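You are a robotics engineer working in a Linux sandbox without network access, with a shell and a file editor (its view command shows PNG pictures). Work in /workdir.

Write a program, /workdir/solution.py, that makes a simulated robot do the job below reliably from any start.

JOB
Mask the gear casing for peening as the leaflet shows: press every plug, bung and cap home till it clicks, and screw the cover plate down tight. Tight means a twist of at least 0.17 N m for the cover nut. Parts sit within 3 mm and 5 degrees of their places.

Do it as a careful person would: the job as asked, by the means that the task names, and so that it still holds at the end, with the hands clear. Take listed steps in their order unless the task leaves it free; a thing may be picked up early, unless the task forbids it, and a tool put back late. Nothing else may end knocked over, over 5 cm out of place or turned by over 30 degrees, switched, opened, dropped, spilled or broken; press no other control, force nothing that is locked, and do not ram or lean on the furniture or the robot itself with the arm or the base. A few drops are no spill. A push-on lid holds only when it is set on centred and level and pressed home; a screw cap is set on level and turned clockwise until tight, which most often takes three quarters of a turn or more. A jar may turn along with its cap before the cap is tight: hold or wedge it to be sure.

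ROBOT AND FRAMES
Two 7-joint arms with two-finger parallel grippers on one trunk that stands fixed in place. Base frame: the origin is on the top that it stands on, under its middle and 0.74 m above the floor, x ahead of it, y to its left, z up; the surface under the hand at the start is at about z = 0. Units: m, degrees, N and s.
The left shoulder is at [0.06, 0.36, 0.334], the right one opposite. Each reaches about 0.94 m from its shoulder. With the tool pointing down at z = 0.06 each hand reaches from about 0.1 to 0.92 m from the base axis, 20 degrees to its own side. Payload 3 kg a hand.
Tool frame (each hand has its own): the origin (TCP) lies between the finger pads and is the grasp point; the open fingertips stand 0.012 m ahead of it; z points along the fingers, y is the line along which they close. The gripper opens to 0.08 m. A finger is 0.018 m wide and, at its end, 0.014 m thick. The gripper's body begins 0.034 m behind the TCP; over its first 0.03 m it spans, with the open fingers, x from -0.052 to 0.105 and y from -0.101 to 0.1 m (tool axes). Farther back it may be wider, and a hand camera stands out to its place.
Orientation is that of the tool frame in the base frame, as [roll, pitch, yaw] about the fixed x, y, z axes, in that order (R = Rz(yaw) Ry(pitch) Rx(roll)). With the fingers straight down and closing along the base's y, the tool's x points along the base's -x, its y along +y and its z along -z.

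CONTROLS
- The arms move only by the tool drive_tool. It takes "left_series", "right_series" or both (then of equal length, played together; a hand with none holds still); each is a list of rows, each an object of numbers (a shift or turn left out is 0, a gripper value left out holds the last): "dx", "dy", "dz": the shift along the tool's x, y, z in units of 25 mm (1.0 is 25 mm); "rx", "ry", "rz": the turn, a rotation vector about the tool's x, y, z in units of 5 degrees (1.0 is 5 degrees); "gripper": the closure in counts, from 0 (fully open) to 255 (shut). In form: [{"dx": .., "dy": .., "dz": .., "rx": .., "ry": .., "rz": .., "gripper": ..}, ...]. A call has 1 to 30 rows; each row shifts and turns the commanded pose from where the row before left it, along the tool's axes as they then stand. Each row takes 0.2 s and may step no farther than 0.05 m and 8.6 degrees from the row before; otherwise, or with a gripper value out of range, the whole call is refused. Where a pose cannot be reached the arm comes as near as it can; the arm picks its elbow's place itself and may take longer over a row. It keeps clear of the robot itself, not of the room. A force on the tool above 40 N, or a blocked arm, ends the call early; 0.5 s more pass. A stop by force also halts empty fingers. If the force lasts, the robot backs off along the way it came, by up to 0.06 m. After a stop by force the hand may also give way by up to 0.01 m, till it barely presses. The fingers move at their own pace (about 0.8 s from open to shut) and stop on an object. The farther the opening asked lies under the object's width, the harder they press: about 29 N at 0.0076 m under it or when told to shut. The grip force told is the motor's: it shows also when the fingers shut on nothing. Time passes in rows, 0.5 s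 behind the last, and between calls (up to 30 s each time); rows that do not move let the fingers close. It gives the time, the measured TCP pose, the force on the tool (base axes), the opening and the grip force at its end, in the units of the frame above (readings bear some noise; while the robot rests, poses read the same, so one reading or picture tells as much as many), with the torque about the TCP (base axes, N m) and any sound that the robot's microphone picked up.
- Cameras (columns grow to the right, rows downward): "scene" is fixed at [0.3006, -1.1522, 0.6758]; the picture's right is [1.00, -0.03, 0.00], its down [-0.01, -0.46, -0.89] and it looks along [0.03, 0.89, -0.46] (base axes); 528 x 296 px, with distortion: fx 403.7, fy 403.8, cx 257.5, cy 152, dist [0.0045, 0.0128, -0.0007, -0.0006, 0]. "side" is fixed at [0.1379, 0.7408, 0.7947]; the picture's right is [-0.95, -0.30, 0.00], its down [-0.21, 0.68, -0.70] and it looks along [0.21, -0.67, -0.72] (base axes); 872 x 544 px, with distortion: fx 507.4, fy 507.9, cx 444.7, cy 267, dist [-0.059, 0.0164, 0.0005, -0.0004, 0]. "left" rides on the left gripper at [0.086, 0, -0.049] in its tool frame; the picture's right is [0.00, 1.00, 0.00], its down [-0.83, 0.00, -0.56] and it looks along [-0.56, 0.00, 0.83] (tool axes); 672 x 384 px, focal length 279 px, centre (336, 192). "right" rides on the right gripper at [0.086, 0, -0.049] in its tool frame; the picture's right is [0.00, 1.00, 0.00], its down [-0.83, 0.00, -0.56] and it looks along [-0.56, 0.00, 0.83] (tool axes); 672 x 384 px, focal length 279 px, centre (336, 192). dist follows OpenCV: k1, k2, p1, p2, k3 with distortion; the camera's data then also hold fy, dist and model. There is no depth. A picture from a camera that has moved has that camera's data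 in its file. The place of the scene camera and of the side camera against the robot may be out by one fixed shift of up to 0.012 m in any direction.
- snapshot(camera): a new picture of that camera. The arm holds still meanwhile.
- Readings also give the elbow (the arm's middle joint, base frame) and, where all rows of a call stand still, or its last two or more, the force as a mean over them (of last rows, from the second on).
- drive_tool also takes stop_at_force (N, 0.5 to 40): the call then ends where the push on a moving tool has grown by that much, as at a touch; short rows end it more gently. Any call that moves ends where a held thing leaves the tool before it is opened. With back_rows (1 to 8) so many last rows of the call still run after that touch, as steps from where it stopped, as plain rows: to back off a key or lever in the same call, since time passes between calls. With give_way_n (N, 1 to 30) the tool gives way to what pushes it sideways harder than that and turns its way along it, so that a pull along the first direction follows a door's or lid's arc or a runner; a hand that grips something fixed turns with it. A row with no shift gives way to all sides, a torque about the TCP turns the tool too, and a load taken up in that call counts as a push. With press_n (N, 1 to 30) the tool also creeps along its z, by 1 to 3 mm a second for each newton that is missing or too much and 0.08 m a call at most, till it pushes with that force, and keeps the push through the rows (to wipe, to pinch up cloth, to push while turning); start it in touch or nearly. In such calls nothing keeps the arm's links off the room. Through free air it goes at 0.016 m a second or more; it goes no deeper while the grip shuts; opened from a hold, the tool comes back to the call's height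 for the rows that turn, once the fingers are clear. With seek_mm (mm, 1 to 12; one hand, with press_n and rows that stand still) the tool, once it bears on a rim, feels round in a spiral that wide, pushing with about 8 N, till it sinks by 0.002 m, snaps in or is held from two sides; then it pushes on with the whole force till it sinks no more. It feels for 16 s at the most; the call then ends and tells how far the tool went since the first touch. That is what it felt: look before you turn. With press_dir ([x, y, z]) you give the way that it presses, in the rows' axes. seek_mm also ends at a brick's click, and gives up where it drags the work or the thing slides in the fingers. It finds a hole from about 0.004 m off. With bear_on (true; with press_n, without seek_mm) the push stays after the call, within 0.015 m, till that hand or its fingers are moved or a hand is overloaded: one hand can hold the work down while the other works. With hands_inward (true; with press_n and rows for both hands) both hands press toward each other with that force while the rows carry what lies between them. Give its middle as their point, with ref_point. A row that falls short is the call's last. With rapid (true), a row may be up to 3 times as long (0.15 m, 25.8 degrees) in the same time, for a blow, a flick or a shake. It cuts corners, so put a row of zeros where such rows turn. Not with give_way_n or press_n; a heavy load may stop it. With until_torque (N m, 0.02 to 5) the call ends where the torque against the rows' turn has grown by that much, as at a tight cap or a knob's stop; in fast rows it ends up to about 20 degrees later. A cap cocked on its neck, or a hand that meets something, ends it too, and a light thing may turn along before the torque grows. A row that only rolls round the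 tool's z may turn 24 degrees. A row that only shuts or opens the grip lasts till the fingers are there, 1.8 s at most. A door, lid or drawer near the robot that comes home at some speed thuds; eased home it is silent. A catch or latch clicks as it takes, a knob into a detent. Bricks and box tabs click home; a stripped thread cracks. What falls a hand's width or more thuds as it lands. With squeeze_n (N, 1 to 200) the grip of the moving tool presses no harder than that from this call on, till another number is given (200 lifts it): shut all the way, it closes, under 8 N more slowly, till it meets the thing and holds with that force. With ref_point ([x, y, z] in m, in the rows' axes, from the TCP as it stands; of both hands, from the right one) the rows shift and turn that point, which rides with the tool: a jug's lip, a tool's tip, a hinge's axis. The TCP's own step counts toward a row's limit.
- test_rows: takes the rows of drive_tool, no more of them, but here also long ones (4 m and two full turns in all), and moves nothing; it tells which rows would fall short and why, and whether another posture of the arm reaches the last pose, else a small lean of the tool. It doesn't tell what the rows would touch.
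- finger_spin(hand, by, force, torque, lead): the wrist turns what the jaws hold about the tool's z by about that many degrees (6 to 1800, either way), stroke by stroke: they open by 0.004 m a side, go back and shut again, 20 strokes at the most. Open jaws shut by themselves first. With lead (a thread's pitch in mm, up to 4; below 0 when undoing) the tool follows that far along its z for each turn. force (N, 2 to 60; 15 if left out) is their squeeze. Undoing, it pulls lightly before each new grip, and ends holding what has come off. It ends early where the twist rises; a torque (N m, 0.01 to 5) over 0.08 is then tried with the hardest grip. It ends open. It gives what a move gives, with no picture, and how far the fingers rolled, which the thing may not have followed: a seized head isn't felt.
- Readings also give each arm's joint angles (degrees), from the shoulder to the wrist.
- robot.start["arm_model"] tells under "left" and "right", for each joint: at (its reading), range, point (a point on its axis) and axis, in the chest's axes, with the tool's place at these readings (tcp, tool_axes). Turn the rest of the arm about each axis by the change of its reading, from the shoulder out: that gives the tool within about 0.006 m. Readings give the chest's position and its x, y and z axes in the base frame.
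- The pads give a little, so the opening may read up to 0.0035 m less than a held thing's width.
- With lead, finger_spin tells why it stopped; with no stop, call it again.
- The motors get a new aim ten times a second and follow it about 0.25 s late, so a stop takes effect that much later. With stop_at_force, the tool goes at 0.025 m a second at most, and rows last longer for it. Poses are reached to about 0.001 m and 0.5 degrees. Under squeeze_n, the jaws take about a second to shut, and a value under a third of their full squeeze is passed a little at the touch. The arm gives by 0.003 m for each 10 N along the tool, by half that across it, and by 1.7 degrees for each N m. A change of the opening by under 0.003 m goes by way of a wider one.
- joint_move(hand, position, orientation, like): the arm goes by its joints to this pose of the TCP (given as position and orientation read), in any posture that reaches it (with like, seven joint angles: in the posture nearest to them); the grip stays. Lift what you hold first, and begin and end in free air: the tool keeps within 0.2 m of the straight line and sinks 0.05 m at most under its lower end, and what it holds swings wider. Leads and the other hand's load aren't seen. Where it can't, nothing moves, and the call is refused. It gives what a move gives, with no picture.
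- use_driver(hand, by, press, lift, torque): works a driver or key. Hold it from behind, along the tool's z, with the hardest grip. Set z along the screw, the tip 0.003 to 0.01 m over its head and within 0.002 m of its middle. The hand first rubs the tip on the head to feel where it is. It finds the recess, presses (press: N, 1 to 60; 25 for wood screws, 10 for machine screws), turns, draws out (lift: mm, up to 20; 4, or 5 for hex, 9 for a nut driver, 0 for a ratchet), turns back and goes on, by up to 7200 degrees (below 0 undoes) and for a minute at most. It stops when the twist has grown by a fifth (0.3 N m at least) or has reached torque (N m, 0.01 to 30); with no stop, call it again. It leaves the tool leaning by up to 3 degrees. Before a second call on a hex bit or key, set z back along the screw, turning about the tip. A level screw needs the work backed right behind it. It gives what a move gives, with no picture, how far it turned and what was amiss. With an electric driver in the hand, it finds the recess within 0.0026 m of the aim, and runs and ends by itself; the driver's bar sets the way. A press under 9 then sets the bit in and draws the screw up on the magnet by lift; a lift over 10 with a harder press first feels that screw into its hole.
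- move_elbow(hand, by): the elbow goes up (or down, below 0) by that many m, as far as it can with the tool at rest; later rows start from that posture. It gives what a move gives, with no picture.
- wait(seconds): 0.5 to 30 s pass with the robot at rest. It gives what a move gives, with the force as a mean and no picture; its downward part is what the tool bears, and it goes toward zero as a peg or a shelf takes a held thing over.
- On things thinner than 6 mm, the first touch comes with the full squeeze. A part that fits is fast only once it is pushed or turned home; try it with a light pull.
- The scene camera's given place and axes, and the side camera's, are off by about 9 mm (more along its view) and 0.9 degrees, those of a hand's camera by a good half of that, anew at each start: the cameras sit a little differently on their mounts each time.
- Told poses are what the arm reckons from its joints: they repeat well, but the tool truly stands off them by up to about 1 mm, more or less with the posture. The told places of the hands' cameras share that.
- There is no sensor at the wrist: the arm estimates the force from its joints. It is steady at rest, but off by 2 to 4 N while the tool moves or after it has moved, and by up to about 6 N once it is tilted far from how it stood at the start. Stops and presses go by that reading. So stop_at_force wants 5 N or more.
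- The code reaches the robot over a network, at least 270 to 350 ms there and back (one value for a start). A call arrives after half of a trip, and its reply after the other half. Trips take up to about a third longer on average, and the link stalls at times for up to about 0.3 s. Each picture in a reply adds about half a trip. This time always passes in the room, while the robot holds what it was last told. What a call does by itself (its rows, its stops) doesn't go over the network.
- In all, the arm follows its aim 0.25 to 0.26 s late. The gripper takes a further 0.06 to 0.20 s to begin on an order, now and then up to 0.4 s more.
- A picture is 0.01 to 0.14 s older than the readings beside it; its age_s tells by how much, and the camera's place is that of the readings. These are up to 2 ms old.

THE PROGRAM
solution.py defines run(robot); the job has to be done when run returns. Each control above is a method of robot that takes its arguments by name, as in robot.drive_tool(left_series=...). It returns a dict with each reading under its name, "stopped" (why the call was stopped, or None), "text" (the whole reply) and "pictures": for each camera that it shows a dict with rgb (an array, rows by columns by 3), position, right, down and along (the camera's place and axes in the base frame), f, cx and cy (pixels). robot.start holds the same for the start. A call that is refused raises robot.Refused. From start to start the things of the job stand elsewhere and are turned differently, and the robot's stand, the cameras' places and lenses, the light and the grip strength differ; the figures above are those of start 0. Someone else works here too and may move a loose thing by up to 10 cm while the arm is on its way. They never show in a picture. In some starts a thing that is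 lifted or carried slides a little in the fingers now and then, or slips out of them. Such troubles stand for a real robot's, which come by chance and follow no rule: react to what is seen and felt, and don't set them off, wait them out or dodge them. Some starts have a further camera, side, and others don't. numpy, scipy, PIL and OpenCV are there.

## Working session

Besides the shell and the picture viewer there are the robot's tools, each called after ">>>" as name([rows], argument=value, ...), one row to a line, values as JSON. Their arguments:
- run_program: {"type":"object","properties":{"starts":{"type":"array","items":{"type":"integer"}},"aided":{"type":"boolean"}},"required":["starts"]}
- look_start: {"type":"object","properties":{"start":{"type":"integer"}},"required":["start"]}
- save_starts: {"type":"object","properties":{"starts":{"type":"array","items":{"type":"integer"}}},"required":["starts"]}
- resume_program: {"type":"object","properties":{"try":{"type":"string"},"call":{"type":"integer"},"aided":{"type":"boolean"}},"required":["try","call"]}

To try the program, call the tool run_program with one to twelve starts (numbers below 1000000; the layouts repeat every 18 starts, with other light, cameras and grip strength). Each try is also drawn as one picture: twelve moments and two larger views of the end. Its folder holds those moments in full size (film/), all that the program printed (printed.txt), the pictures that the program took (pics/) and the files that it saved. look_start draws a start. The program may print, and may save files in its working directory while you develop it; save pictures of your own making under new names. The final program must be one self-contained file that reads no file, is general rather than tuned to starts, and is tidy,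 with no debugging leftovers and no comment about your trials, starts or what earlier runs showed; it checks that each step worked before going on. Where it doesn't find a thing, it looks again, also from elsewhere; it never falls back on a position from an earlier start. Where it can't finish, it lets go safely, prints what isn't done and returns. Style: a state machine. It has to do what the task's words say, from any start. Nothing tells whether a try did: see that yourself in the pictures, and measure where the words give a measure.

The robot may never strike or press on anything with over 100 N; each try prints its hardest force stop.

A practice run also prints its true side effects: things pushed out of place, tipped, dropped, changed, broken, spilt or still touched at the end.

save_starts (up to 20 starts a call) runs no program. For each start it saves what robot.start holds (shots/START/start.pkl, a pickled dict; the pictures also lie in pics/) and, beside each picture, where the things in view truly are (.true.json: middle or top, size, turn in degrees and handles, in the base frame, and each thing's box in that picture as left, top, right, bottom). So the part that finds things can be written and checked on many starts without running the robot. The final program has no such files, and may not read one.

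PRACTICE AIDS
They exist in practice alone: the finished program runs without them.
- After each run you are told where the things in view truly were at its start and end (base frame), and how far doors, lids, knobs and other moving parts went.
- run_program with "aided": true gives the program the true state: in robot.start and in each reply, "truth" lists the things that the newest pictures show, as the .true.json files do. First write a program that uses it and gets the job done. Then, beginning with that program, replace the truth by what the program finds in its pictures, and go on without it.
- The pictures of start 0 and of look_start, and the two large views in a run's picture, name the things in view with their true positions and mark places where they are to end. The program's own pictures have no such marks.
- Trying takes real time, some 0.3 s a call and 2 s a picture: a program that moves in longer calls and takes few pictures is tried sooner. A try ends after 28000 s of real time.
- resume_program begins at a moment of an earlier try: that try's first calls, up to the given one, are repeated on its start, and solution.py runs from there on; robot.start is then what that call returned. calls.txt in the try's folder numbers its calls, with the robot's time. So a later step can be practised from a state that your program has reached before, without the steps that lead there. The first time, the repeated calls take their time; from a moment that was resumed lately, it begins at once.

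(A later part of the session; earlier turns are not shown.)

```bash
cd /workdir && cat src/f_room.py
```

```text
# ------------------------------------------------------------------- room

FINE_SHAPE = (2 * BENCH_SHAPE[0], 2 * BENCH_SHAPE[1])   # height maps have cells of 1 mm
CLUTTER_HEIGHT, WALL_HEIGHT = 0.17, 0.9
PLATE_SPREAD = (8, 8, 0.15, 0.1, 0.1, 5)


def cells_of(points, origin=BENCH[0], shape=FINE_SHAPE):
    cells = np.rint((points[..., :2] - origin) / MM).astype(int)
    return np.clip(cells[..., 0], 0, shape[0] - 1), np.clip(cells[..., 1], 0, shape[1] - 1)


def stamp(heights, pose, shape):
    """Raises a height map to the blocks of a shape."""
    for outline, top in shape:
        mask = np.zeros(FINE_SHAPE, np.uint8)
        corners = (pose.place(outline)[:, :2] - BENCH[0]) / MM
        cv2.fillConvexPoly(mask, np.rint(corners[:, ::-1] * 16).astype(np.int32), 1, shift=4)
        np.maximum(heights, top, out=heights, where=mask > 0)


def rim_of(outline, count=40):
    """Points along a convex outline, and the ways outward."""
    sides = np.roll(outline, -1, 0) - outline
    points = outline[:, None] + sides[:, None] * np.linspace(0.04, 0.96, count)[:, None]
    return points.reshape(-1, 3), np.repeat(unit(np.cross(sides, UP)), count, axis=0)


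def find_outline(mat, points, ways, yaws):
    """The pose of an outline with mat outside it and none inside, or None."""
    pose, score = search([mat], contrast_pattern(points, ways, 4 * MM, 4 * MM), yaws)
    spots, weights = contrast_pattern(points, ways, 2 * MM, 2 * MM)
    smooth = cv2.GaussianBlur(mat, (0, 0), 1.0)

    def moved(change):
        return pose.then(flat_pose(change[0] * MM, change[1] * MM, change[2] / 2))

    def misfit(change):
        cells = (moved(change).place(spots)[:, :2] - BENCH[0]) / CELL
        return -weights @ map_coordinates(smooth, cells.T, order=1)

    best = minimize(misfit, np.zeros(3), method="Nelder-Mead", options={"initial_simplex": 2 * np.eye(4, 3)})
    return moved(best.x) if score > 0.5 else None


class Room:
    """What is known of the bench: the furniture as height maps, and the parts."""

    def __init__(self):
        self.seats = make_seats()
        self.casing, self.surveyed = None, False
        self.loose, self.fitted = [], []
        # The top of all that isn't a part; till the bench is mapped, its back counts as tall.
        ahead = BENCH[0, 0] + np.indices(FINE_SHAPE, np.float32)[0] * MM
        self.ground = np.clip(1.75 * (ahead - 0.46), 0.09, 0.28)
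        self.floor = self.ground                         # the same without rims, rings and studs
        self.barred = np.zeros(FINE_SHAPE, bool)         # where no part can rest

    def furnish(self, views):
        """Maps the casing, tray, rack, leaflet, clutter and wall; tells if the leaflet was found."""
        shown = np.max([view.from_above(view.clear, 9 * MM) for view in views], axis=0) > 0.99
        mat = np.max([view.from_above(view.mat * view.clear, 9 * MM) for view in views], axis=0)
        self.ground = np.zeros(FINE_SHAPE, np.float32)
        stamp(self.ground, self.casing, CASING_SHAPE)

        def unclaimed():
            return np.where(shown & (self.ground[::2, ::2] == 0), mat, np.float32(0.5))

        tray = find_outline(unclaimed(), *rim_of(TRAY_SHAPE[0][0]), range(-90, 90, 3))
        if tray:
            stamp(self.ground, tray, TRAY_SHAPE)
        rack = find_outline(unclaimed(), *rim_of(RACK_SHAPE[0][0]), range(-45, 45, 3))
        if rack:
            stamp(self.ground, self._turned_rack(views, rack), RACK_SHAPE)
        points, ways = rim_of(block(15, 210, 0, 15)[0], 60)
        front = (ways[:, 0] < 0.5) & ((ways[:, 0] < -0.5) | (np.arange(len(ways)) % 3 == 0))
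        stand = find_outline(unclaimed(), points[front], ways[front], range(-30, 30, 2))
        tall = np.zeros(FINE_SHAPE, np.float32)
        if stand:
            stamp(tall, stand, STAND_SHAPE)
        self._add_clutter(tall, mat > 0.5)
        self.barred = tall > 0
        self.barred[:, np.repeat((mat > 0.5).sum(0) < 25, 2)] = True
        self.ground = np.maximum(self.ground, tall)
        self.floor = cv2.morphologyEx(self.ground, cv2.MORPH_OPEN, np.ones((27, 27), np.uint8))
        return stand is not None

    @staticmethod
    def _turned_rack(views, rack):
        """The rack's pose, turned by quarters so that its sockets lie where they show."""
        rims = [rim_of(outline, 1) for outline, _ in RACK_SHAPE[1:]]
        pattern = contrast_pattern(*map(np.vstack, zip(*rims)), 6 * MM, -2 * MM)
        turned, _ = search([shade_map(view, 22 * MM) for view in views if view.shows(rack.p[None])[0]], pattern,
                           heading(rack.R[:, 0]) + np.arange(0, 360, 90), within(rack.p, 5 * MM))
        return Pose(rack.p, turned.R) if turned else rack

    def _add_clutter(self, tall, mat):
        """Whatever hides the mat and reaches back to the wall is taken to be tall."""
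        rows, columns = (np.nonzero(mat.sum(axis) > 25)[0] for axis in (1, 0))
        unknown = ~mat & ~grown((self.ground + tall)[::2, ::2] > 0, 3)
        unknown[:round((self.casing.p[0] - BENCH[0, 0]) / CELL)] = False
        unknown[:, :columns[0] + 4] = unknown[:, columns[-1] - 4:] = False
        _, labels = cv2.connectedComponents(grown(grown(unknown, -10), 10).view(np.uint8))
        clutter = (labels > 0) & np.isin(labels, labels[rows[-1] - 12:])
        tall[np.repeat(np.repeat(clutter, 2, 0), 2, 1) & (tall == 0)] = CLUTTER_HEIGHT
        tall[2 * rows[-1]:] = WALL_HEIGHT

    def heights(self, without=None):
        """The height map with the parts on it."""
        heights = self.ground.copy()
        for part in self.loose + self.fitted:
            if part is not without:
                skin = part.skin()
                np.maximum.at(heights, cells_of(skin), skin[:, 2])
        return heights

    def seat_pose(self, seat):
        """The pose of a part's middle when it is home there."""
        return self.casing.then(flat_pose(*seat.at[:2], 90 * (seat.kind is PLATE),
                                          seat.at[2] + seat.kind.length / 2))

    def part_on(self, seat):
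        middle = self.seat_pose(seat).p
        return min(self.fitted, key=lambda part: np.linalg.norm(part.pose.p - middle))

    def clear(self, seat):
        """Takes note that a seat is empty after all."""
        self.fitted.remove(self.part_on(seat))
        seat.filled = seat.done = False

    # -- round parts in pictures

    def _usable(self, view, pixels, colour, middle, without=None):
        """Which pixels could show a part at that place: nothing hides it, no other part is there."""
        eye = view.pose.p
        back = np.linalg.norm(middle - eye) - np.arange(0, 0.12, 3 * MM)
        points = eye + view.rays(pixels)[:, None] * back[back > 0, None]
        ground = self.ground[cells_of(points)]
        level = min(self.floor[cells_of(middle)], middle[2])
        hidden = (ground + 3 * MM > points[..., 2]) & (ground > level + 6 * MM)
        usable = ~view.blind(colour, pixels) & ~hidden.any(1)
        for part in self.loose + self.fitted:
            if part is not without and part.kind.colour == colour:
                usable &= part.misses(view, pixels) > 3.5 * MM * np.linalg.norm(part.pose.p - eye)
        return usable

    def sight(self, view, kind, middle, spare, without=None):
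        """The rays of a view along the outline of that colour, near a place."""
        pixels = view.cover(kind.colour)[1]
        off = np.cross(view.rays(pixels), middle - view.pose.p)
        pixels = pixels[np.linalg.norm(off, axis=1) < np.hypot(kind.radius, kind.length / 2) + spare]
        pixels = pixels[self._usable(view, pixels, kind.colour, middle, without)]
        return Sight.of(view, pixels, middle)

    def overlap(self, view, kind, middles, axes, without=None):
        """For poses near each other: the shares of the part's outline that show its colour, that
        don't, and that the colour spills over it."""
        middle = np.median(middles, axis=0)
        centre, depth = view.project(middle)
        radius = (np.hypot(kind.radius, kind.length / 2) + 9 * MM) * view.camera.f / max(depth, 0.02)
        if depth < 0.03 or (abs(centre - view.camera.centre) > view.camera.centre + radius).any():
            return np.zeros((3, len(middles)))
        steps = np.arange(-round(radius), radius, max(1, round(radius / 20)))
        pixels = np.rint(centre) + np.stack(np.meshgrid(steps, steps), -1).reshape(-1, 2)
        rays = view.rays(pixels)
        miss = misses(kind, middles, axes, np.broadcast_to(view.pose.p, rays.shape), rays)
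        usable = self._usable(view, pixels, kind.colour, middle, without)
        share = map_coordinates(view.cover(kind.colour)[0].astype(np.float32), pixels.T[::-1], order=0) > 0.5
        inside, around = miss < 0, (miss >= 0) & (miss < 4 * MM)
        counts = [(inside & share & usable), (inside & ~share & usable), (around & share & usable)]
        return np.sum(counts, axis=2) / np.maximum(inside.sum(1), 1)

    def match(self, views, kind, middles, axes, without=None):
        """How well each pose agrees with the views, from 0 to 1, and how many views' worth shows."""
        hit, lack, spill = sum(self.overlap(view, kind, middles, axes, without) for view in views)
        return hit / (hit + lack + spill + 0.02), hit + lack

    def _resting(self, kind, middles, axes):
        """A prior for fits: the parts rest on the floor under them and keep their tilts."""
        floors, tilts = self.floor[cells_of(middles)], axes[:, 2]
        upright = abs(tilts) > 0.95

        def prior(moved, leaned):
            sunk = (floors + lowest_of(kind, leaned) - moved[..., 2]) / (2 * MM)
            lean = np.where(upright[:, None], leaned * [1, 1, 0] / 0.06, (leaned - axes) * UP / 0.12)
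            return np.concatenate([sunk[..., None], lean], -1)
        return prior

    def _spots(self, view, colour):
        """Pixels amid the patches of a colour that no known part accounts for."""
        mask = view.masks[colour].copy()
        pixels = np.argwhere(mask)[:, ::-1]
        for part in self.loose + self.fitted:
            if part.kind.colour == colour and len(pixels):
                known = pixels[part.misses(view, pixels) < 2 * MM]
                mask[known[:, 1], known[:, 0]] = False
        count, labels, stats, _ = cv2.connectedComponentsWithStats(mask.view(np.uint8))
        for label in np.nonzero(stats[1:count, cv2.CC_STAT_AREA] > 25)[0] + 1:
            patch = np.argwhere(labels == label)[:, ::-1]
            middle = self._landing(view, patch.mean(0), np.array([12 * MM]))
            if middle is None:
                continue
            area = len(patch) * (view.project(middle[0])[1] / view.camera.f) ** 2
            whole = max(2 * kind.radius * kind.length for kind in KINDS if kind.colour == colour)
            if 40 * MM ** 2 < area < 4 * whole:
                yield patch.mean(0)
                if area > 0.7 * whole:                   # perhaps two parts that touch
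                    offsets = patch - patch.mean(0)
                    first = offsets @ np.linalg.svd(offsets, full_matrices=False)[2][0] > 0
                    yield from (patch[first].mean(0), patch[~first].mean(0))

    def _landing(self, view, pixel, heights):
        """Where a pixel's ray comes down to those heights over the floor; None if no part can be there."""
        line = view.pose.p + np.outer(np.arange(0.04, 0.8, MM), view.rays(pixel))
        cells = cells_of(line)
        low = line[:, 2] - self.floor[cells] < heights[:, None]
        steps = low.argmax(1)
        inside = (line[steps, :2] > BENCH[0]) & (line[steps, :2] < BENCH[1])
        return line[steps] if low.any(1).all() and inside.all() and not self.barred[cells][steps].all() else None

    def _candidate(self, views, view, colour, pixel):
        """The part of that colour that best explains the patch at this pixel, or None."""
        best, found = 0.0, None
        for kind in KINDS:
            axes = resting_axes(kind)
            middles = self._landing(view, pixel, lowest_of(kind, axes)) if kind.colour == colour else None
            if middles is None:
                continue
            sight = Sight.joined([self.sight(each, kind, middles[0], 12 * MM) for each in views])
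            sight = sight.only(slice(None, None, len(sight.rays) // 350 + 1))
            sight.weights *= 2
            middles, axes = fit_round(kind, middles, axes, sight, self._resting(kind, middles, axes))
            scores, _ = self.match(views, kind, middles, axes)
            scores += 0.02 * (axes[:, 2] > 0.95)
            if scores.max() > best:
                best, found = scores.max(), Part(kind, pose_along(middles[scores.argmax()], axes[scores.argmax()]))
        return found

    def _add_sights(self, part, views):
        """Adds what these views show of a part, and fits it to the sharpest of all its sights."""
        for view in views:
            sight = self.sight(view, part.kind, part.pose.p, 5 * MM, part)
            near = abs(misses(part.kind, part.pose.p, part.axis, sight.eyes, sight.rays)) < 2 * MM + sight.errors
            if near.sum() > 12:
                part.sights.append(sight.only(near))
        part.sights = sorted(part.sights, key=lambda sight: sight.errors[0])[:7]
        if part.sights:
            part.pose = self._refitted(part, Sight.joined(part.sights), (3, 2, 1.5, 1.5, 1.5))
        if part.kind is STUD_CAP:
            self._find_open_end(part, views)

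    @staticmethod
    def _find_open_end(cap, views):
        """Turns a cap's pose over if the dark hole shows at the other end."""
        for view in views:
            toward = view.pose.p - cap.pose.p
            facing = cap.axis @ unit(toward)
            end = cap.pose.p + np.sign(facing) * cap.axis * cap.kind.length / 2
            if abs(facing) > 0.3 and view.shows(end[None])[0]:
                cap.proof -= facing * (min(view.hollow(end, 4 * MM), 0.4) - 0.2) / (toward @ toward)
        if cap.proof < 0:
            cap.pose, cap.proof = cap.pose.then(Pose(np.zeros(3), turn(0, 180))), -cap.proof

    def _refitted(self, part, sight, slack):
        middles, axes = part.pose.p[None], part.axis[None]
        middles, axes = fit_round(part.kind, middles, axes, sight, self._resting(part.kind, middles, axes), slack)
        return leaned(part.pose, middles[0], axes[0])

    def detect(self, views):
        """Adds the round parts that these views show and that aren't known yet."""
        candidates = {}
        for least in (0.84, 0.76, 0.62):
            for view, colour in product(views, COLOURS):
                for pixel in list(self._spots(view, colour)):
                    if any(part.kind.colour == colour and part.misses(view, pixel[None])[0] < 0
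                           for part in self.loose):
                        continue
                    key = (view, colour, *np.rint(pixel))
                    if key not in candidates:
                        candidates[key] = self._candidate(views, view, colour, pixel)
                    part = candidates[key]
                    if part:
                        score, shown = self.match(views, part.kind, part.pose.p[None], part.axis[None])
                        if score[0] > least and shown[0] > 0.55:
                            self._add_sights(part, views)
                            self.loose.append(part)

    def review(self, view):
        """Checks the loose parts near a new view: refines them, drops those that are gone, adds new ones."""
        for part in [part for part in self.loose if np.linalg.norm(part.pose.p - view.pose.p) < 0.3]:
            if not (self._review_plate if part.kind is PLATE else self._review_round)(part, view):
                self.loose.remove(part)
        self.detect([view])

    def _review_round(self, part, view):
        score, shown = self.match([view], part.kind, part.pose.p[None], part.axis[None], part)
        if shown[0] < 0.5:
            return True
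        if score[0] < 0.75:
            sight = self.sight(view, part.kind, part.pose.p, 8 * MM, part)
            pose = self._refitted(part, sight, (16, 12, 8, 6, 4, 3, 2, 2))
            if self.match([view], part.kind, pose.p[None], pose.R[None, :, 2], part)[0][0] < 0.6:
                return False
            if np.linalg.norm(pose.p - part.pose.p) > 4 * MM:
                part.pose, part.sights, part.examined = pose, [], False
        self._add_sights(part, [view])
        return True

    def shows_at(self, view, kind, pose):
        """Whether a view agrees with a part at that pose; one that can't show it does."""
        if kind is PLATE:
            fitted, share = fit_plate([view], pose, [3, 3, 0.3, 0.3, 0.3, 2])
            return (view.shows(pose.place(plate_edges(pose, view.pose.p)[0])).mean() < 0.5
                    or share > 0.4 and np.linalg.norm(fitted.p - pose.p) < 3 * MM)
        own = next((part for part in self.fitted if np.linalg.norm(part.pose.p - pose.p) < 9 * MM), None)
        score, shown = self.match([view], kind, pose.p[None], pose.R[None, :, 2], own)
        return shown[0] < 0.3 or score[0] > 0.6

    def height_of(self, view, part):
        """The height at which a round part shows that can only move up and down."""
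        def prior(middles, axes):
            return np.concatenate([(middles - part.pose.p) / [0.5 * MM, 0.5 * MM, 1], (axes - UP) / 0.02], -1)

        sight = self.sight(view, part.kind, part.pose.p, 8 * MM, part)
        return fit_round(part.kind, part.pose.p[None], UP[None], sight, prior, (30, 20, 12, 8, 4, 3, 2, 2))[0][0, 2]

    def in_hand(self, view, kind, pose):
        """The pose of a held part that is believed to be near that pose, or None if it doesn't show."""
        if kind is PLATE:
            pose, share = fit_plate([view], pose, [0.2, 4, 1, 2, 0.2, 0.2], (6, 4, 2))
            return pose if share > 0.25 else None
        pose = fit_held(kind, pose, view.tool, self.sight(view, kind, pose.p, 8 * MM))
        return pose if self.match([view], kind, pose.p[None], pose.R[None, :, 2])[0][0] > 0.5 else None

    # -- the plate

    def detect_plate(self, views):
        """Adds the plate, if these views show it lying on the bench or on the casing."""
        rim, ways = rim_of(block(*PLATE_HALF[:2] / MM, 0)[0], 20)
        pattern = (np.vstack([rim * 0.3, rim - ways * 5 * MM, rim + ways * 7 * MM]),
                   np.repeat([0.5, 0.5, -0.6], len(rim)) / len(rim))
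        floor, best, found = self.floor[::2, ::2], 0.5, None
        free = ~grown(self.barred[::2, ::2], 8)
        for level, allowed in ((2 * MM, free & (floor < 15 * MM)), (62 * MM, free & (floor > 40 * MM))):
            black, shown = (sum(view.from_above(view.clear * mask(view), level + 8 * MM) for view in views)
                            for mask in (View.black, lambda view: 1))
            for _ in range(3):
                pose, score = search([black / np.maximum(shown, 1)], pattern, range(0, 180, 5), allowed)
                if score < 0.5:
                    break
                allowed = allowed & ~within(pose.p, 0.04)
                pose = pose.shifted(UP * (max(level, self.floor[cells_of(pose.p)]) + PLATE_HALF[2]))
                for slide in (0, -9 * MM, 9 * MM):
                    fitted, share = fit_plate(views, pose.shifted(pose.R[:, 1] * slide), PLATE_SPREAD, (5, 4, 3, 2))
                    if share > best:
                        best, found = share, Part(PLATE, fitted, list(views))
        if found:
            self.loose.append(found)

    @staticmethod
    def _review_plate(plate, view):
        if view.shows(plate.pose.place(plate_edges(plate.pose, view.pose.p)[0])).mean() < 0.6:
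            return True
        pose, share = fit_plate([view], plate.pose, [3, 3, 0.15, 0.1, 0.1, 2])
        plate.sights = sorted(plate.sights + [view], key=lambda view: np.linalg.norm(view.pose.p - pose.p))[:6]
        plate.pose, _ = fit_plate(plate.sights, pose, PLATE_SPREAD, (3, 2))
        return share > 0.45
```

```bash
cd /workdir && cat src/g_plan.py
```

```text
# --------------------------------------------------------------- planning

TRAVEL_HEIGHTS = (0.15, 0.21, 0.28)
LOOK_HEIGHT = 0.05          # how far over its goal the hand stops to look
PARKED = np.array([-140.0, 9, 86, 120, -9, 58, -20])      # the shoulder is turned to leave room by the foot
COLUMN, WRIST, PALM = slice(0, 7), slice(16, None), slice(25, None)   # groups of the arm's balls
STROKE_START = {"left": 85, "right": -175}     # of the last joint, for screwing
SPACE_CELL = 10 * MM
PAD_HALF = np.array([8.5, 1, 11.5]) * MM
# Where on the pads a pinched point may lie, and what it costs to have it near their edge.
PAD_SPOTS = MM * np.array([[x, 0, z] for x in (-7, -3.5, 0, 3.5, 7) for z in np.arange(-5, 10.1, 1.25)])
PAD_COSTS = ((PAD_SPOTS / PAD_HALF) ** 4).sum(1) * 2
# From tight to roomy: play round the fingers and under them, round the body and under it,
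# and how much wider than the part the fingers open (mm); then the cost of having no more room.
PLAYS = ((0, 0.7, 4, 2, 8, 2.5), (2, 0.9, 5, 3, 10, 0.8), (3, 1.1, 7, 6, 14, 0.3), (6, 1.3, 10, 10, 18, 0.0))
BODY_SKIN = np.vstack([box_skin(low, high, 7 * MM) for low, high in HAND_BOXES])


def gaps(balls, radii, others, other_radii):
    """For each posture, the least gap between two sets of balls."""
    apart = np.linalg.norm(balls[:, :, None] - others[..., None, :, :], axis=-1)
    return (apart - radii[:, None] - other_radii).min((1, 2))


@lru_cache
def finger_skin(shut, wide):
    """Points round the space that the fingers sweep between two openings."""
    slices = []
    for z in np.arange(12, -38, -2) * MM:
        half, inner, outer = (np.interp(-z, -FINGER_SHAPE[:, 0], column) for column in FINGER_SHAPE.T[1:])
        points = box_skin(np.array([-half, shut / 2 + inner, z - MM]), np.array([half, wide / 2 + outer, z]), 2 * MM)
        rim = (abs(points[:, 0]) == half) | np.isin(points[:, 1], (points[:, 1].min(), points[:, 1].max()))
        slices.append(points[(points[:, 2] == z) & (rim | (not slices))])
    return np.vstack([np.vstack(slices) * [1, side, 1] for side in (-1, 1)])


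def span_of(kind, tool, breadth=PAD_HALF[0] + 2 * MM):
    """How wide the part is between the fingers, for a pose of the tool in its frame."""
    x, y, z = tool.local(skin_of(kind)).T
    return 2 * abs(y[(abs(x) < breadth) & (z < 13 * MM)]).max()


@dataclass
class Grip:
    """A way to hold a part: the tool's pose in the part's frame."""
    cost: float
    tilt: float
    tool: Pose


@lru_cache
def grips_of(kind):
    """The grips on a part's handle, the best first: straight, centred and along much of it."""
    low, high, _ = kind.handle - kind.length / 2
    line = np.outer(np.arange(low + MM / 4, high, MM / 2), UP)
    grips = []
    for tilt, side, rise in product(range(-70, 71, 7), np.arange(-12, 13, 1.5), np.arange(7.6, 30, 1.5)):
        tool = Pose(np.array([side * MM, 0, low + rise * MM]), pointing_down(0, tilt))
        held = (abs(tool.local(line)) < PAD_HALF).all(1).sum() / 2
        if held > 5 and (kind is PLATE or span_of(kind, tool) < kind.width + MM):
            grips.append(Grip((tilt / 55) ** 2 + 0.6 * bool(tilt) + abs(side) / 10 + 14 / held, tilt, tool))
    return sorted(grips, key=lambda grip: grip.cost)


def pinches_of(part):
    """Orientations in which the fingers can close on a part where it lies, with their costs, the best first."""
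    options = []
    for yaw, tilt, roll in product(range(0, 360, 10), range(-40, 66, 5), (0, -5, 5, -13, 13)):
        axes = pointing_down(yaw) @ turn(0, roll) @ turn(1, tilt)
        skew = (2.5 * np.degrees(np.arccos(min(abs(axes[:, 1] @ part.pose.R[:, 0]), 1))) if part.kind is PLATE
                else abs(90 - angle_between(axes[:, 1], part.axis)) * (2.5 if part.tilt < 45 else 1))
        if skew < 46:
            options.append(((tilt / 55) ** 2 + (skew / 22) ** 2 + abs(roll) / 20, tilt, axes))
    return sorted(options, key=lambda option: option[0])


def anchors_of(kind):
    """Points within a part on which the pads can close."""
    if kind is PLATE:
        return MM * np.array([[0, y, 2.5] for y in range(-40, 41, 10)])
    return np.outer(np.linspace(-1, 1, 6) * (kind.length / 2 - 3.5 * MM), UP)


def spins_of(kind):
    """The turns about a part's axis in which it can be gripped."""
    return turn(2, (90, 270) if kind is PLATE else np.arange(0, 360, 15))


@dataclass
class Stance:
    """Where a hand works, how wide it opens there, and the posture above it from which it comes down."""
    cost: float
    tool: Pose
    opening: float
    above: np.ndarray


@dataclass
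class Plan:
    """How one part gets to a seat, or to a free spot if there is no seat."""
    cost: float
    hand: str
    part: Part
    seat: Seat
    target: Pose
    pick: Stance
    place: Stance


class Space:
    """The free space of the arms, over a height map; the arm that doesn't work stands parked."""

    def __init__(self, arms, heights):
        self.arms, self.heights = arms, heights
        step = round(SPACE_CELL / MM)
        coarse = heights.reshape(heights.shape[0] // step, step, -1, step).max((1, 3))
        self.distance = distance_transform_edt(np.arange(0, 0.7, SPACE_CELL) > coarse[..., None], SPACE_CELL)

    def clearance(self, hand, joints, other=PARKED, travelling=True):
        """For each posture, how much more room it leaves than it must.

        The hand itself counts only in travel; at work, the planner fits its true shape in.
        """
        arm, second = self.arms[hand], self.arms[other_hand(hand)]
        balls = arm.balls(joints)
        cells = (balls - np.r_[BENCH[0] + SPACE_CELL / 2, 0]) / SPACE_CELL
        room = map_coordinates(self.distance, cells.transpose(2, 0, 1), order=1, mode="nearest") - BALL_RADIUS
        room[:, PALM] = np.minimum(room, balls[..., 2] - BALL_RADIUS - 0.05)[:, PALM] - 0.015
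        moving = slice(8, None if travelling else PALM.start)
        fixed = np.vstack([arm.foot, MAST_BALLS, second.foot])
        return np.min([room[:, moving].min(1) - 0.014,
                       gaps(balls[:, moving], BALL_RADIUS[moving], fixed[:, :3], fixed[:, 3]) - 0.021,
                       gaps(balls[:, 8:], BALL_RADIUS[8:], second.balls(other)[0], BALL_RADIUS) - 0.027,
                       gaps(balls[:, WRIST], BALL_RADIUS[WRIST], balls[:, COLUMN], BALL_RADIUS[COLUMN]) - 0.021], 0)

    def posture(self, hand, tool, near, exits=None):
        """The easiest posture for a pose and its cost, or None.

        With exits, it is the posture at one of those points from which the hand can come down to the pose.
        """
        arm = self.arms[hand]
        low, margin = arm.postures(tool)
        low, margin = low[margin > 5], margin[margin > 5]
        efforts = ((low[:, 2] / 80) ** 2 + (low[:, 4] / 90) ** 2 + np.maximum(20 - margin, 0) / 10
                   + np.maximum(25 - abs(low[:, 5]), 0) / 15 + np.maximum(100 - low[:, 3], 0) / 50)
        for point in (exits or [tool.p]) if len(low) else ():
            high, margin = arm.postures(Pose(point, tool.R))
            high = high[margin > 5]
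            changes = np.linalg.norm(high[:, None] - low, axis=2)
            follows, change = changes.argmin(1), changes.min(1)
            costs = efforts[follows] + change / 100 + abs(high - near).max(1) / 400
            order = [i for i in costs.argsort() if change[i] < 50]
            for some in (order[:8], order[8::2]):
                spare = self.clearance(hand, low[follows[some]], travelling=False) if some else np.zeros(0)
                if (spare > 0).any():
                    spare = np.minimum(spare, self.clearance(hand, high[some]))
                    totals = np.where(spare > 0, costs[some] + np.maximum(0.025 - spare, 0) / 0.02, np.inf)
                    if totals.min() < np.inf:
                        return high[some[totals.argmin()]], totals.min()
        return None, np.inf

    def route(self, hand, start, goal, other):
        """Postures that lead from one to another by straight moves of the joints, or None."""
        least = min(0.0, *self.clearance(hand, np.array([start, goal]), other)) - 0.004

        def free(a, b):
            way = np.linspace(a, b, int(abs(a - b).max() / 3) + 2)
            return all(self.clearance(hand, some, other).min() > least for some in (way[::5], way))

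        if free(start, goal):
            return [goal]
        arm, random = self.arms[hand], np.random.default_rng(0)
        for spread in (6, 12, 24, 40):
            stops = start + np.outer(random.random(120), goal - start) + random.normal(0, spread, (120, 7))
            stops = np.clip(stops, arm.low + 8, arm.high - 8)
            stops = stops[self.clearance(hand, stops, other) > 0.015]
            stops = sorted(stops, key=lambda stop: np.linalg.norm(stop - start) + np.linalg.norm(stop - goal))[:30]
            firsts = [stop for stop in stops if free(start, stop)]
            lasts = [stop for stop in stops if free(stop, goal)]
            for first, last in sorted(product(firsts, lasts), key=lambda pair: np.linalg.norm(pair[0] - pair[1]))[:40]:
                if free(first, last):
                    return [first, goal] if first is last else [first, last, goal]
        return None

    def viewpoints(self, point, joints):
        """A hand, and two of its postures from which its camera sees a point from different sides."""
        options = []
        for hand in HANDS:
            found = []
            for yaw, height in product(range(0, 360, 30), TRAVEL_HEIGHTS):
                back = 0.6 * (height - point[2]) - 0.06
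                tool = Pose(np.r_[point[:2], height] - turn(2, yaw)[:, 0] * back, pointing_down(yaw))
                posture, cost = self.posture(hand, tool, joints[hand])
                found.append((cost + 10 * height, yaw, posture))
            options += [(a[0] + b[0] + 2 * abs(np.cos(np.radians(a[1] - b[1]))), hand, [a[2], b[2]])
                        for a, b in combinations(found, 2) if a[1] != b[1]]
        cost, hand, postures = min(options, key=lambda option: option[0])
        return hand, postures if cost < np.inf else []


class Planner:
    """Chooses hand, grip and postures for one part; it shuns stances that have failed."""

    def __init__(self, space, room, part, joints, failed):
        self.space, self.room, self.part, self.joints, self.failed = space, room, part, joints, failed
        heights = room.heights(without=part)
        stamp(heights, flat_pose(0, 0, 0), MAST_SHAPE)
        for arm in space.arms.values():
            stamp(heights, flat_pose(*arm.shoulder[:2], 0), FOOT_SHAPE)
        self.widened = [heights]
        for shape in (cv2.MORPH_RECT, cv2.MORPH_CROSS) * 5:
            self.widened.append(cv2.dilate(self.widened[-1], cv2.getStructuringElement(shape, (3, 3))))
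        self._postures = {}

    def play(self, positions, rotations, width):
        """For poses of the tool, which of PLAYS it has on its way straight down; else -1."""
        levels, alive = np.full(len(positions), -1), np.nonzero(rotations[:, 2, 2] < -0.3)[0]
        for level, (beside, under, around, below, wider, _) in enumerate(PLAYS):
            fingers = finger_skin(self.part.kind.width, width + wider * MM)
            for stride, (skin, play, drop) in product((23, 1), ((fingers, beside, under), (BODY_SKIN, around, below))):
                if not len(alive):
                    return levels
                points = skin[::stride] @ rotations[alive].transpose(0, 2, 1) + positions[alive, None]
                alive = alive[(points[..., 2] - self.widened[play][cells_of(points)]).min(1) > drop * MM]
            levels[alive] = level
        return levels

    def exits(self, tool, outward):
        """Points at which the hand may leave a pose: straight up, or slanting away from an arm's foot."""
        points = [np.r_[tool.p[:2], height] for height in TRAVEL_HEIGHTS]
        for point in (points[0] + outward * way for way in (0.05, 0.1) if outward.any()):
            line = np.linspace(tool.p + UP * LOOK_HEIGHT, point, 5) - UP * 0.025
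            if (self.play(line, np.array([tool.R] * 5), self.part.kind.width) >= 0).all():
                points.append(point)
        return points

    def stance(self, hand, tool, level, width):
        """The stance at a pose that has that play. Postures are shared among poses near each other."""
        outward = min(((tool.p - arm.shoulder) * [1, 1, 0] for arm in self.space.arms.values()), key=np.linalg.norm)
        cramped = np.linalg.norm(outward) < 0.22
        key = (hand, *np.rint(tool.p / (0.008 if cramped else 0.04)), *np.rint(tool.R.ravel() * 20))
        if key not in self._postures:
            exits = self.exits(tool, unit(outward) * cramped)
            self._postures[key] = self.space.posture(hand, tool, self.joints[hand], exits)
        above, effort = self._postures[key]
        *_, wider, cost = PLAYS[level]
        cost += 3 * sum(other == hand and np.linalg.norm(pose.p - tool.p) < 0.02
                        and turn_between(pose.R, tool.R) < 20 for other, pose in self.failed)
        return Stance(cost + effort, tool, min(width + wider * MM, FULL_OPENING), above)

    def stances(self, hands, pose, grip, like=None):
        """For each hand that has one, its best stance with that grip on the part at a pose.

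        If `like` is given, only stances that are turned about as that pose count.
        """
        frames, width = pose.R @ spins_of(self.part.kind), self.part.kind.width
        if like is not None:
            frames = frames[turn_between(frames @ grip.tool.R, like.R) < 17]
        positions, rotations = frames @ grip.tool.p + pose.p, frames @ grip.tool.R
        levels, best = self.play(positions, rotations, width), {}
        for hand, spin in product(hands, np.argsort(-levels, kind="stable")[:(levels >= 0).sum()]):
            bound = best[hand].cost if hand in best else np.inf
            if PLAYS[levels[spin]][-1] + 0.25 < bound:
                stance = self.stance(hand, Pose(positions[spin], rotations[spin]), levels[spin], width)
                if stance.cost < bound:
                    best[hand] = stance
        return best

    def to_seat(self, pose, hands=HANDS, like=None):
        """The best plan to bring the part from a pose to a free seat, or None."""
        best, enough, tried = None, np.inf, Counter()
        for grip in grips_of(self.part.kind):
            if grip.cost > enough:
                break
            hopeful = tried[grip.tilt] < 6 and abs(angle_between(pose.R[:, 2], UP) - abs(grip.tilt)) < 62
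            picks = self.stances(hands, pose, grip, like) if hopeful else {}
            tried[grip.tilt] += bool(picks)
            for _, seat, target in self.free_seats:
                bound = best.cost - grip.cost - 0.25 if best else np.inf
                able = [hand for hand in picks if picks[hand].cost < bound]
                for hand, place in (self.stances(able, target, grip) if able else {}).items():
                    cost = grip.cost + picks[hand].cost + place.cost
                    if not best or cost < best.cost:
                        best = Plan(cost, hand, self.part, seat, target, picks[hand], place)
                        enough = (grip.cost + cost - 1.2) / 2
        return best

    def pinch(self, hands, axes):
        """For each hand that has one, its best stance for a pinch in that orientation."""
        part, options = self.part, []
        for anchor in anchors_of(part.kind):
            tool = Pose(part.pose.place(anchor), axes)
            width = 2 * MM * np.ceil(span_of(part.kind, part.pose.inverse().then(tool), 16 * MM) / (2 * MM))
            positions = tool.place(-PAD_SPOTS)
            levels = self.play(positions, np.broadcast_to(axes, (len(positions), 3, 3)), width)
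            costs = PAD_COSTS + np.linalg.norm(anchor) / part.kind.length
            options += [(costs[i] + PLAYS[levels[i]][-1], costs[i], positions[i], levels[i], width)
                        for i in np.nonzero(levels >= 0)[0]]
        best = {}
        for hand, (_, cost, position, level, width) in product(hands, sorted(options, key=lambda o: o[0])[:24]):
            stance = None if hand in best else self.stance(hand, Pose(position, axes), level, width)
            if stance and stance.cost < np.inf:
                best[hand] = replace(stance, cost=stance.cost + cost)
        return best

    def to_free_spot(self, hands=HANDS, like=None):
        """The best plan to pinch the part in any way and put it on a free spot, or None."""
        best, enough, tried = None, np.inf, Counter()
        for cost, tilt, axes in pinches_of(self.part):
            if cost > enough:
                break
            if tried[tilt] > 2 or like is not None and turn_between(axes, like.R) > 17:
                continue
            for hand, pick in self.pinch(hands, axes).items():
                tried[tilt] += 1
                held = squared(pick.tool.inverse().then(self.part.pose), self.part.kind)
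                plan = self.put_down(hand, held, self.free_spots)
                if plan and (not best or cost + pick.cost + plan.cost < best.cost):
                    best = replace(plan, cost=cost + pick.cost + plan.cost, pick=pick)
                    enough = cost + (pick.cost + plan.cost - 1.5) / 2
        return best

    def put_down(self, hand, held, targets):
        """The best plan to bring the part, held like that, to one of the targets (cost, seat, pose); or None."""
        grip, best = Grip(0, 0, held.inverse()), None
        for cost, seat, target in targets:
            place = None if best and cost + 0.5 > best.cost else self.stances([hand], target, grip).get(hand)
            if place and (not best or cost + place.cost < best.cost):
                best = Plan(cost + place.cost, hand, self.part, seat, target, None, place)
        return best

    def to_screw(self, seat):
        """A plan to grip the nut on this seat from straight above, at the start of a stroke; or None."""
        plans = []
        for hand, yaw in product(HANDS, range(0, 360, 10)):
            tool = Pose(self.part.pose.p + UP * (16 * MM - NUT.length / 2), pointing_down(yaw))
            stance = self.stance(hand, tool, 1, NUT.width)
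            if stance.cost < np.inf:
                cost = stance.cost + abs(stance.above[6] - STROKE_START[hand]) / 30
                plans.append(Plan(cost, hand, self.part, seat, self.room.seat_pose(seat), stance, stance))
        return min(plans, key=lambda plan: plan.cost, default=None)

    @cached_property
    def free_seats(self):
        return [(0, seat, self.room.seat_pose(seat)) for seat in self.room.seats
                if seat.kind is self.part.kind and not seat.filled]

    @cached_property
    def free_spots(self):
        """Poses for the part on open stretches of the mat, with what it costs to go on from there."""
        kind = self.part.kind
        taken = (self.widened[0][::10, ::10] > 0) | self.room.barred[::10, ::10]
        open_by = distance_transform_edt(~taken) * 10 * MM
        x, y = np.meshgrid(*(BENCH[0, i] + np.arange(taken.shape[i]) * 10 * MM for i in (0, 1)), indexing="ij")
        targets = []
        for arm in self.space.arms.values():
            worth = np.minimum(open_by, 0.11) - 0.25 * np.hypot(x - 0.42, (y - 0.25 * arm.side) / 2)
            cell = np.unravel_index(worth.argmax(), worth.shape)
            for axis in resting_axes(kind)[:9 if kind.lying and self.part.tilt > 45 else 1]:
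                target = pose_along([x[cell], y[cell], lowest_of(kind, axis) + 0.5 * MM], axis)
                onward = self.to_seat(target)
                targets.append((onward.cost if onward else 25, target))
        least = min(cost for cost, _ in targets)
        return sorted(((cost - least, None, target) for cost, target in targets), key=lambda target: target[0])
```

```bash
cd /workdir && cat src/h_rig.py
```

```text
# ------------------------------------------------------------------ moving

ROW_NAMES = ("dx", "dy", "dz", "rx", "ry", "rz")
ROW_TIME, ROW_SHIFT, ROW_TURN, MOST_ROWS = 0.2, 25 * MM, 5.0, 30
FULL_OPENING = 80 * MM
CONTACT_SPEED, CAREFUL_SPEED, FREE_SPEED = 0.008, 0.025, 0.15


class Halted(Exception):
    """A move was refused, found no way, or was stopped by something."""


def closure(opening):
    """A row that only moves the fingers."""
    return {"gripper": round(255 * (1 - np.clip(opening / FULL_OPENING, 0, 1)))}


def step_of(row):
    """The shift and turn that a row stands for."""
    values = np.array([row.get(name, 0.0) for name in ROW_NAMES])
    return Pose(values[:3] * ROW_SHIFT, from_rotvec(np.radians(values[3:] * ROW_TURN)))


def rows_between(start, end, speed, opening=None):
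    """Rows along the straight line between two poses."""
    shift, spin = (end.p - start.p) @ start.R, to_rotvec(start.R.T @ end.R)
    count = int(np.ceil(max(np.linalg.norm(shift) / (speed * ROW_TIME), np.degrees(np.linalg.norm(spin)) / 7) - 0.01))
    fingers = {} if opening is None else closure(opening)
    return [dict(zip(ROW_NAMES, np.r_[shift @ from_rotvec(spin * row / count) / ROW_SHIFT / count,
                                      np.degrees(spin) / ROW_TURN / count].tolist()), **fingers)
            for row in range(count)]


def twist(degrees, lead=0.0):
    """Rows that turn the tool clockwise about its z, while it follows a thread of that lead."""
    count = int(abs(degrees) / 23) + 1
    return [{"rz": degrees / count / ROW_TURN, "dz": degrees / count / 360 * lead / ROW_SHIFT}] * count


class Rig:
    """The robot: its readings, its hand cameras and its moves."""

    def __init__(self, robot):
        self.robot, self.readings = robot, dict(robot.start)
        chest = np.array(robot.start["chest position"])
        self.arms = {hand: Arm(hand, robot.start["arm_model"][hand], chest) for hand in HANDS}
        self.cameras = {hand: Camera(hand, robot.start["pictures"][hand], self.tool(hand)) for hand in HANDS}
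        self.aims = {hand: self.tool(hand) for hand in HANDS}      # the commanded poses, from which rows start

    def call(self, control, **arguments):
        try:
            reply = getattr(self.robot, control)(**arguments)
        except self.robot.Refused as refusal:
            raise Halted(str(refusal)) from None
        self.readings.update(reply)
        return reply

    def tool(self, hand):
        axes = Rotation.from_euler("xyz", self.readings[f"{hand}_orientation"], degrees=True).as_matrix()
        return Pose(np.array(self.readings[f"{hand}_position"]), axes)

    def opening(self, hand):
        return self.readings[f"{hand}_gripper_width"]

    @property
    def joints(self):
        return {hand: np.array(self.readings[f"{hand}_joint angles"]) for hand in HANDS}

    def view(self, hand, picture):
        """A picture that was taken at the present readings."""
        camera, balls = self.cameras[hand], [MAST_BALLS]
        for name, arm in self.arms.items():
            links = np.c_[arm.balls(self.joints[name])[0], BALL_RADIUS]
            balls += [arm.foot, links[:WRIST.start] if name == hand else links]
        tool = Pose(self.tool(hand).p, axes_of(picture) @ camera.told.R.T)
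        return View(camera, tool, self.opening(hand), picture["rgb"], np.vstack(balls))

    def look(self, hand):
        return self.view(hand, self.call("snapshot", camera=hand)["pictures"][hand])

    def drive(self, hand, rows, **options):
        """Plays rows till they end or are stopped; the reply's text holds that of all calls."""
        text = ""
        for first in range(0, len(rows), MOST_ROWS):
            some = rows[first:first + MOST_ROWS]
            reply = self.call("drive_tool", **{f"{hand}_series": some}, **options)
            text += reply["text"]
            self.aims[hand] = reduce(Pose.then, map(step_of, some), self.aims[hand])
            if reply["stopped"] or "press_n" in options or self.lag(hand) > 15 * MM:
                self.aims[hand] = self.tool(hand)
                break
        return {**reply, "text": text}

    def lag(self, hand):
        return np.linalg.norm(self.tool(hand).p - self.aims[hand].p)

    def glide(self, hand, pose, opening=None):
        """Moves straight to a pose through free air, while the fingers go to that opening."""
        reply = self.drive(hand, rows_between(self.aims[hand], pose, FREE_SPEED, opening) + [{}])
        if reply["stopped"] or np.linalg.norm(self.tool(hand).p - pose.p) > 5 * MM:
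            raise Halted(reply["stopped"] or "the hand fell short")

    def lower(self, hand, pose, slow_over, force, opening=None):
        """Moves over a pose and straight down to it, slowly at the end; a push of that force ends it."""
        drop = max(self.aims[hand].p[2] - pose.p[2] - 4 * MM, 0)
        over, near = pose.shifted(UP * drop), pose.shifted(UP * min(slow_over, drop))
        rows = (rows_between(self.aims[hand], over, CAREFUL_SPEED if drop > slow_over else CONTACT_SPEED, opening)
                + rows_between(over, near, CAREFUL_SPEED) + rows_between(near, pose, CONTACT_SPEED))
        return self.drive(hand, rows + [{}], stop_at_force=force)

    def lift(self, hand, height, opening=None, then=None):
        """Sets the fingers to an opening, moves straight up to a height, and on to a point."""
        aim = self.aims[hand]
        top = aim.shifted(UP * max(height - aim.p[2], 0))
        rows = ([] if opening is None else [closure(opening)]) + rows_between(aim, top, FREE_SPEED)
        if then is not None:
            rows += rows_between(top, Pose(then, top.R), FREE_SPEED)
        if rows:
            self.drive(hand, rows + [{}])

    def travel(self, hand, goal, space):
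        """Brings an arm into a posture by a way that is clear of the room and of the robot."""
        start = self.joints[hand]
        if abs(start - goal).max() < 3:
            return
        route = space.route(hand, start, goal, self.joints[other_hand(hand)])
        if route is None:
            raise Halted("there is no clear way")
        for stop in route:
            self._swing(hand, stop)

    def _swing(self, hand, joints, halvings=2):
        """A straight move of the joints; one that is refused is tried in halves."""
        pose = self.arms[hand].tool(joints)
        try:
            reply = self.call("joint_move", hand=hand, position=pose.p.tolist(), like=joints.tolist(),
                              orientation=Rotation.from_matrix(pose.R).as_euler("xyz", degrees=True).tolist())
        except Halted:
            if not halvings:
                raise
            for stop in ((self.joints[hand] + joints) / 2, joints):
                self._swing(hand, stop, halvings - 1)
        else:
            self.aims[hand] = self.tool(hand) if reply["stopped"] else pose
            if reply["stopped"]:
                raise Halted(reply["stopped"])
```

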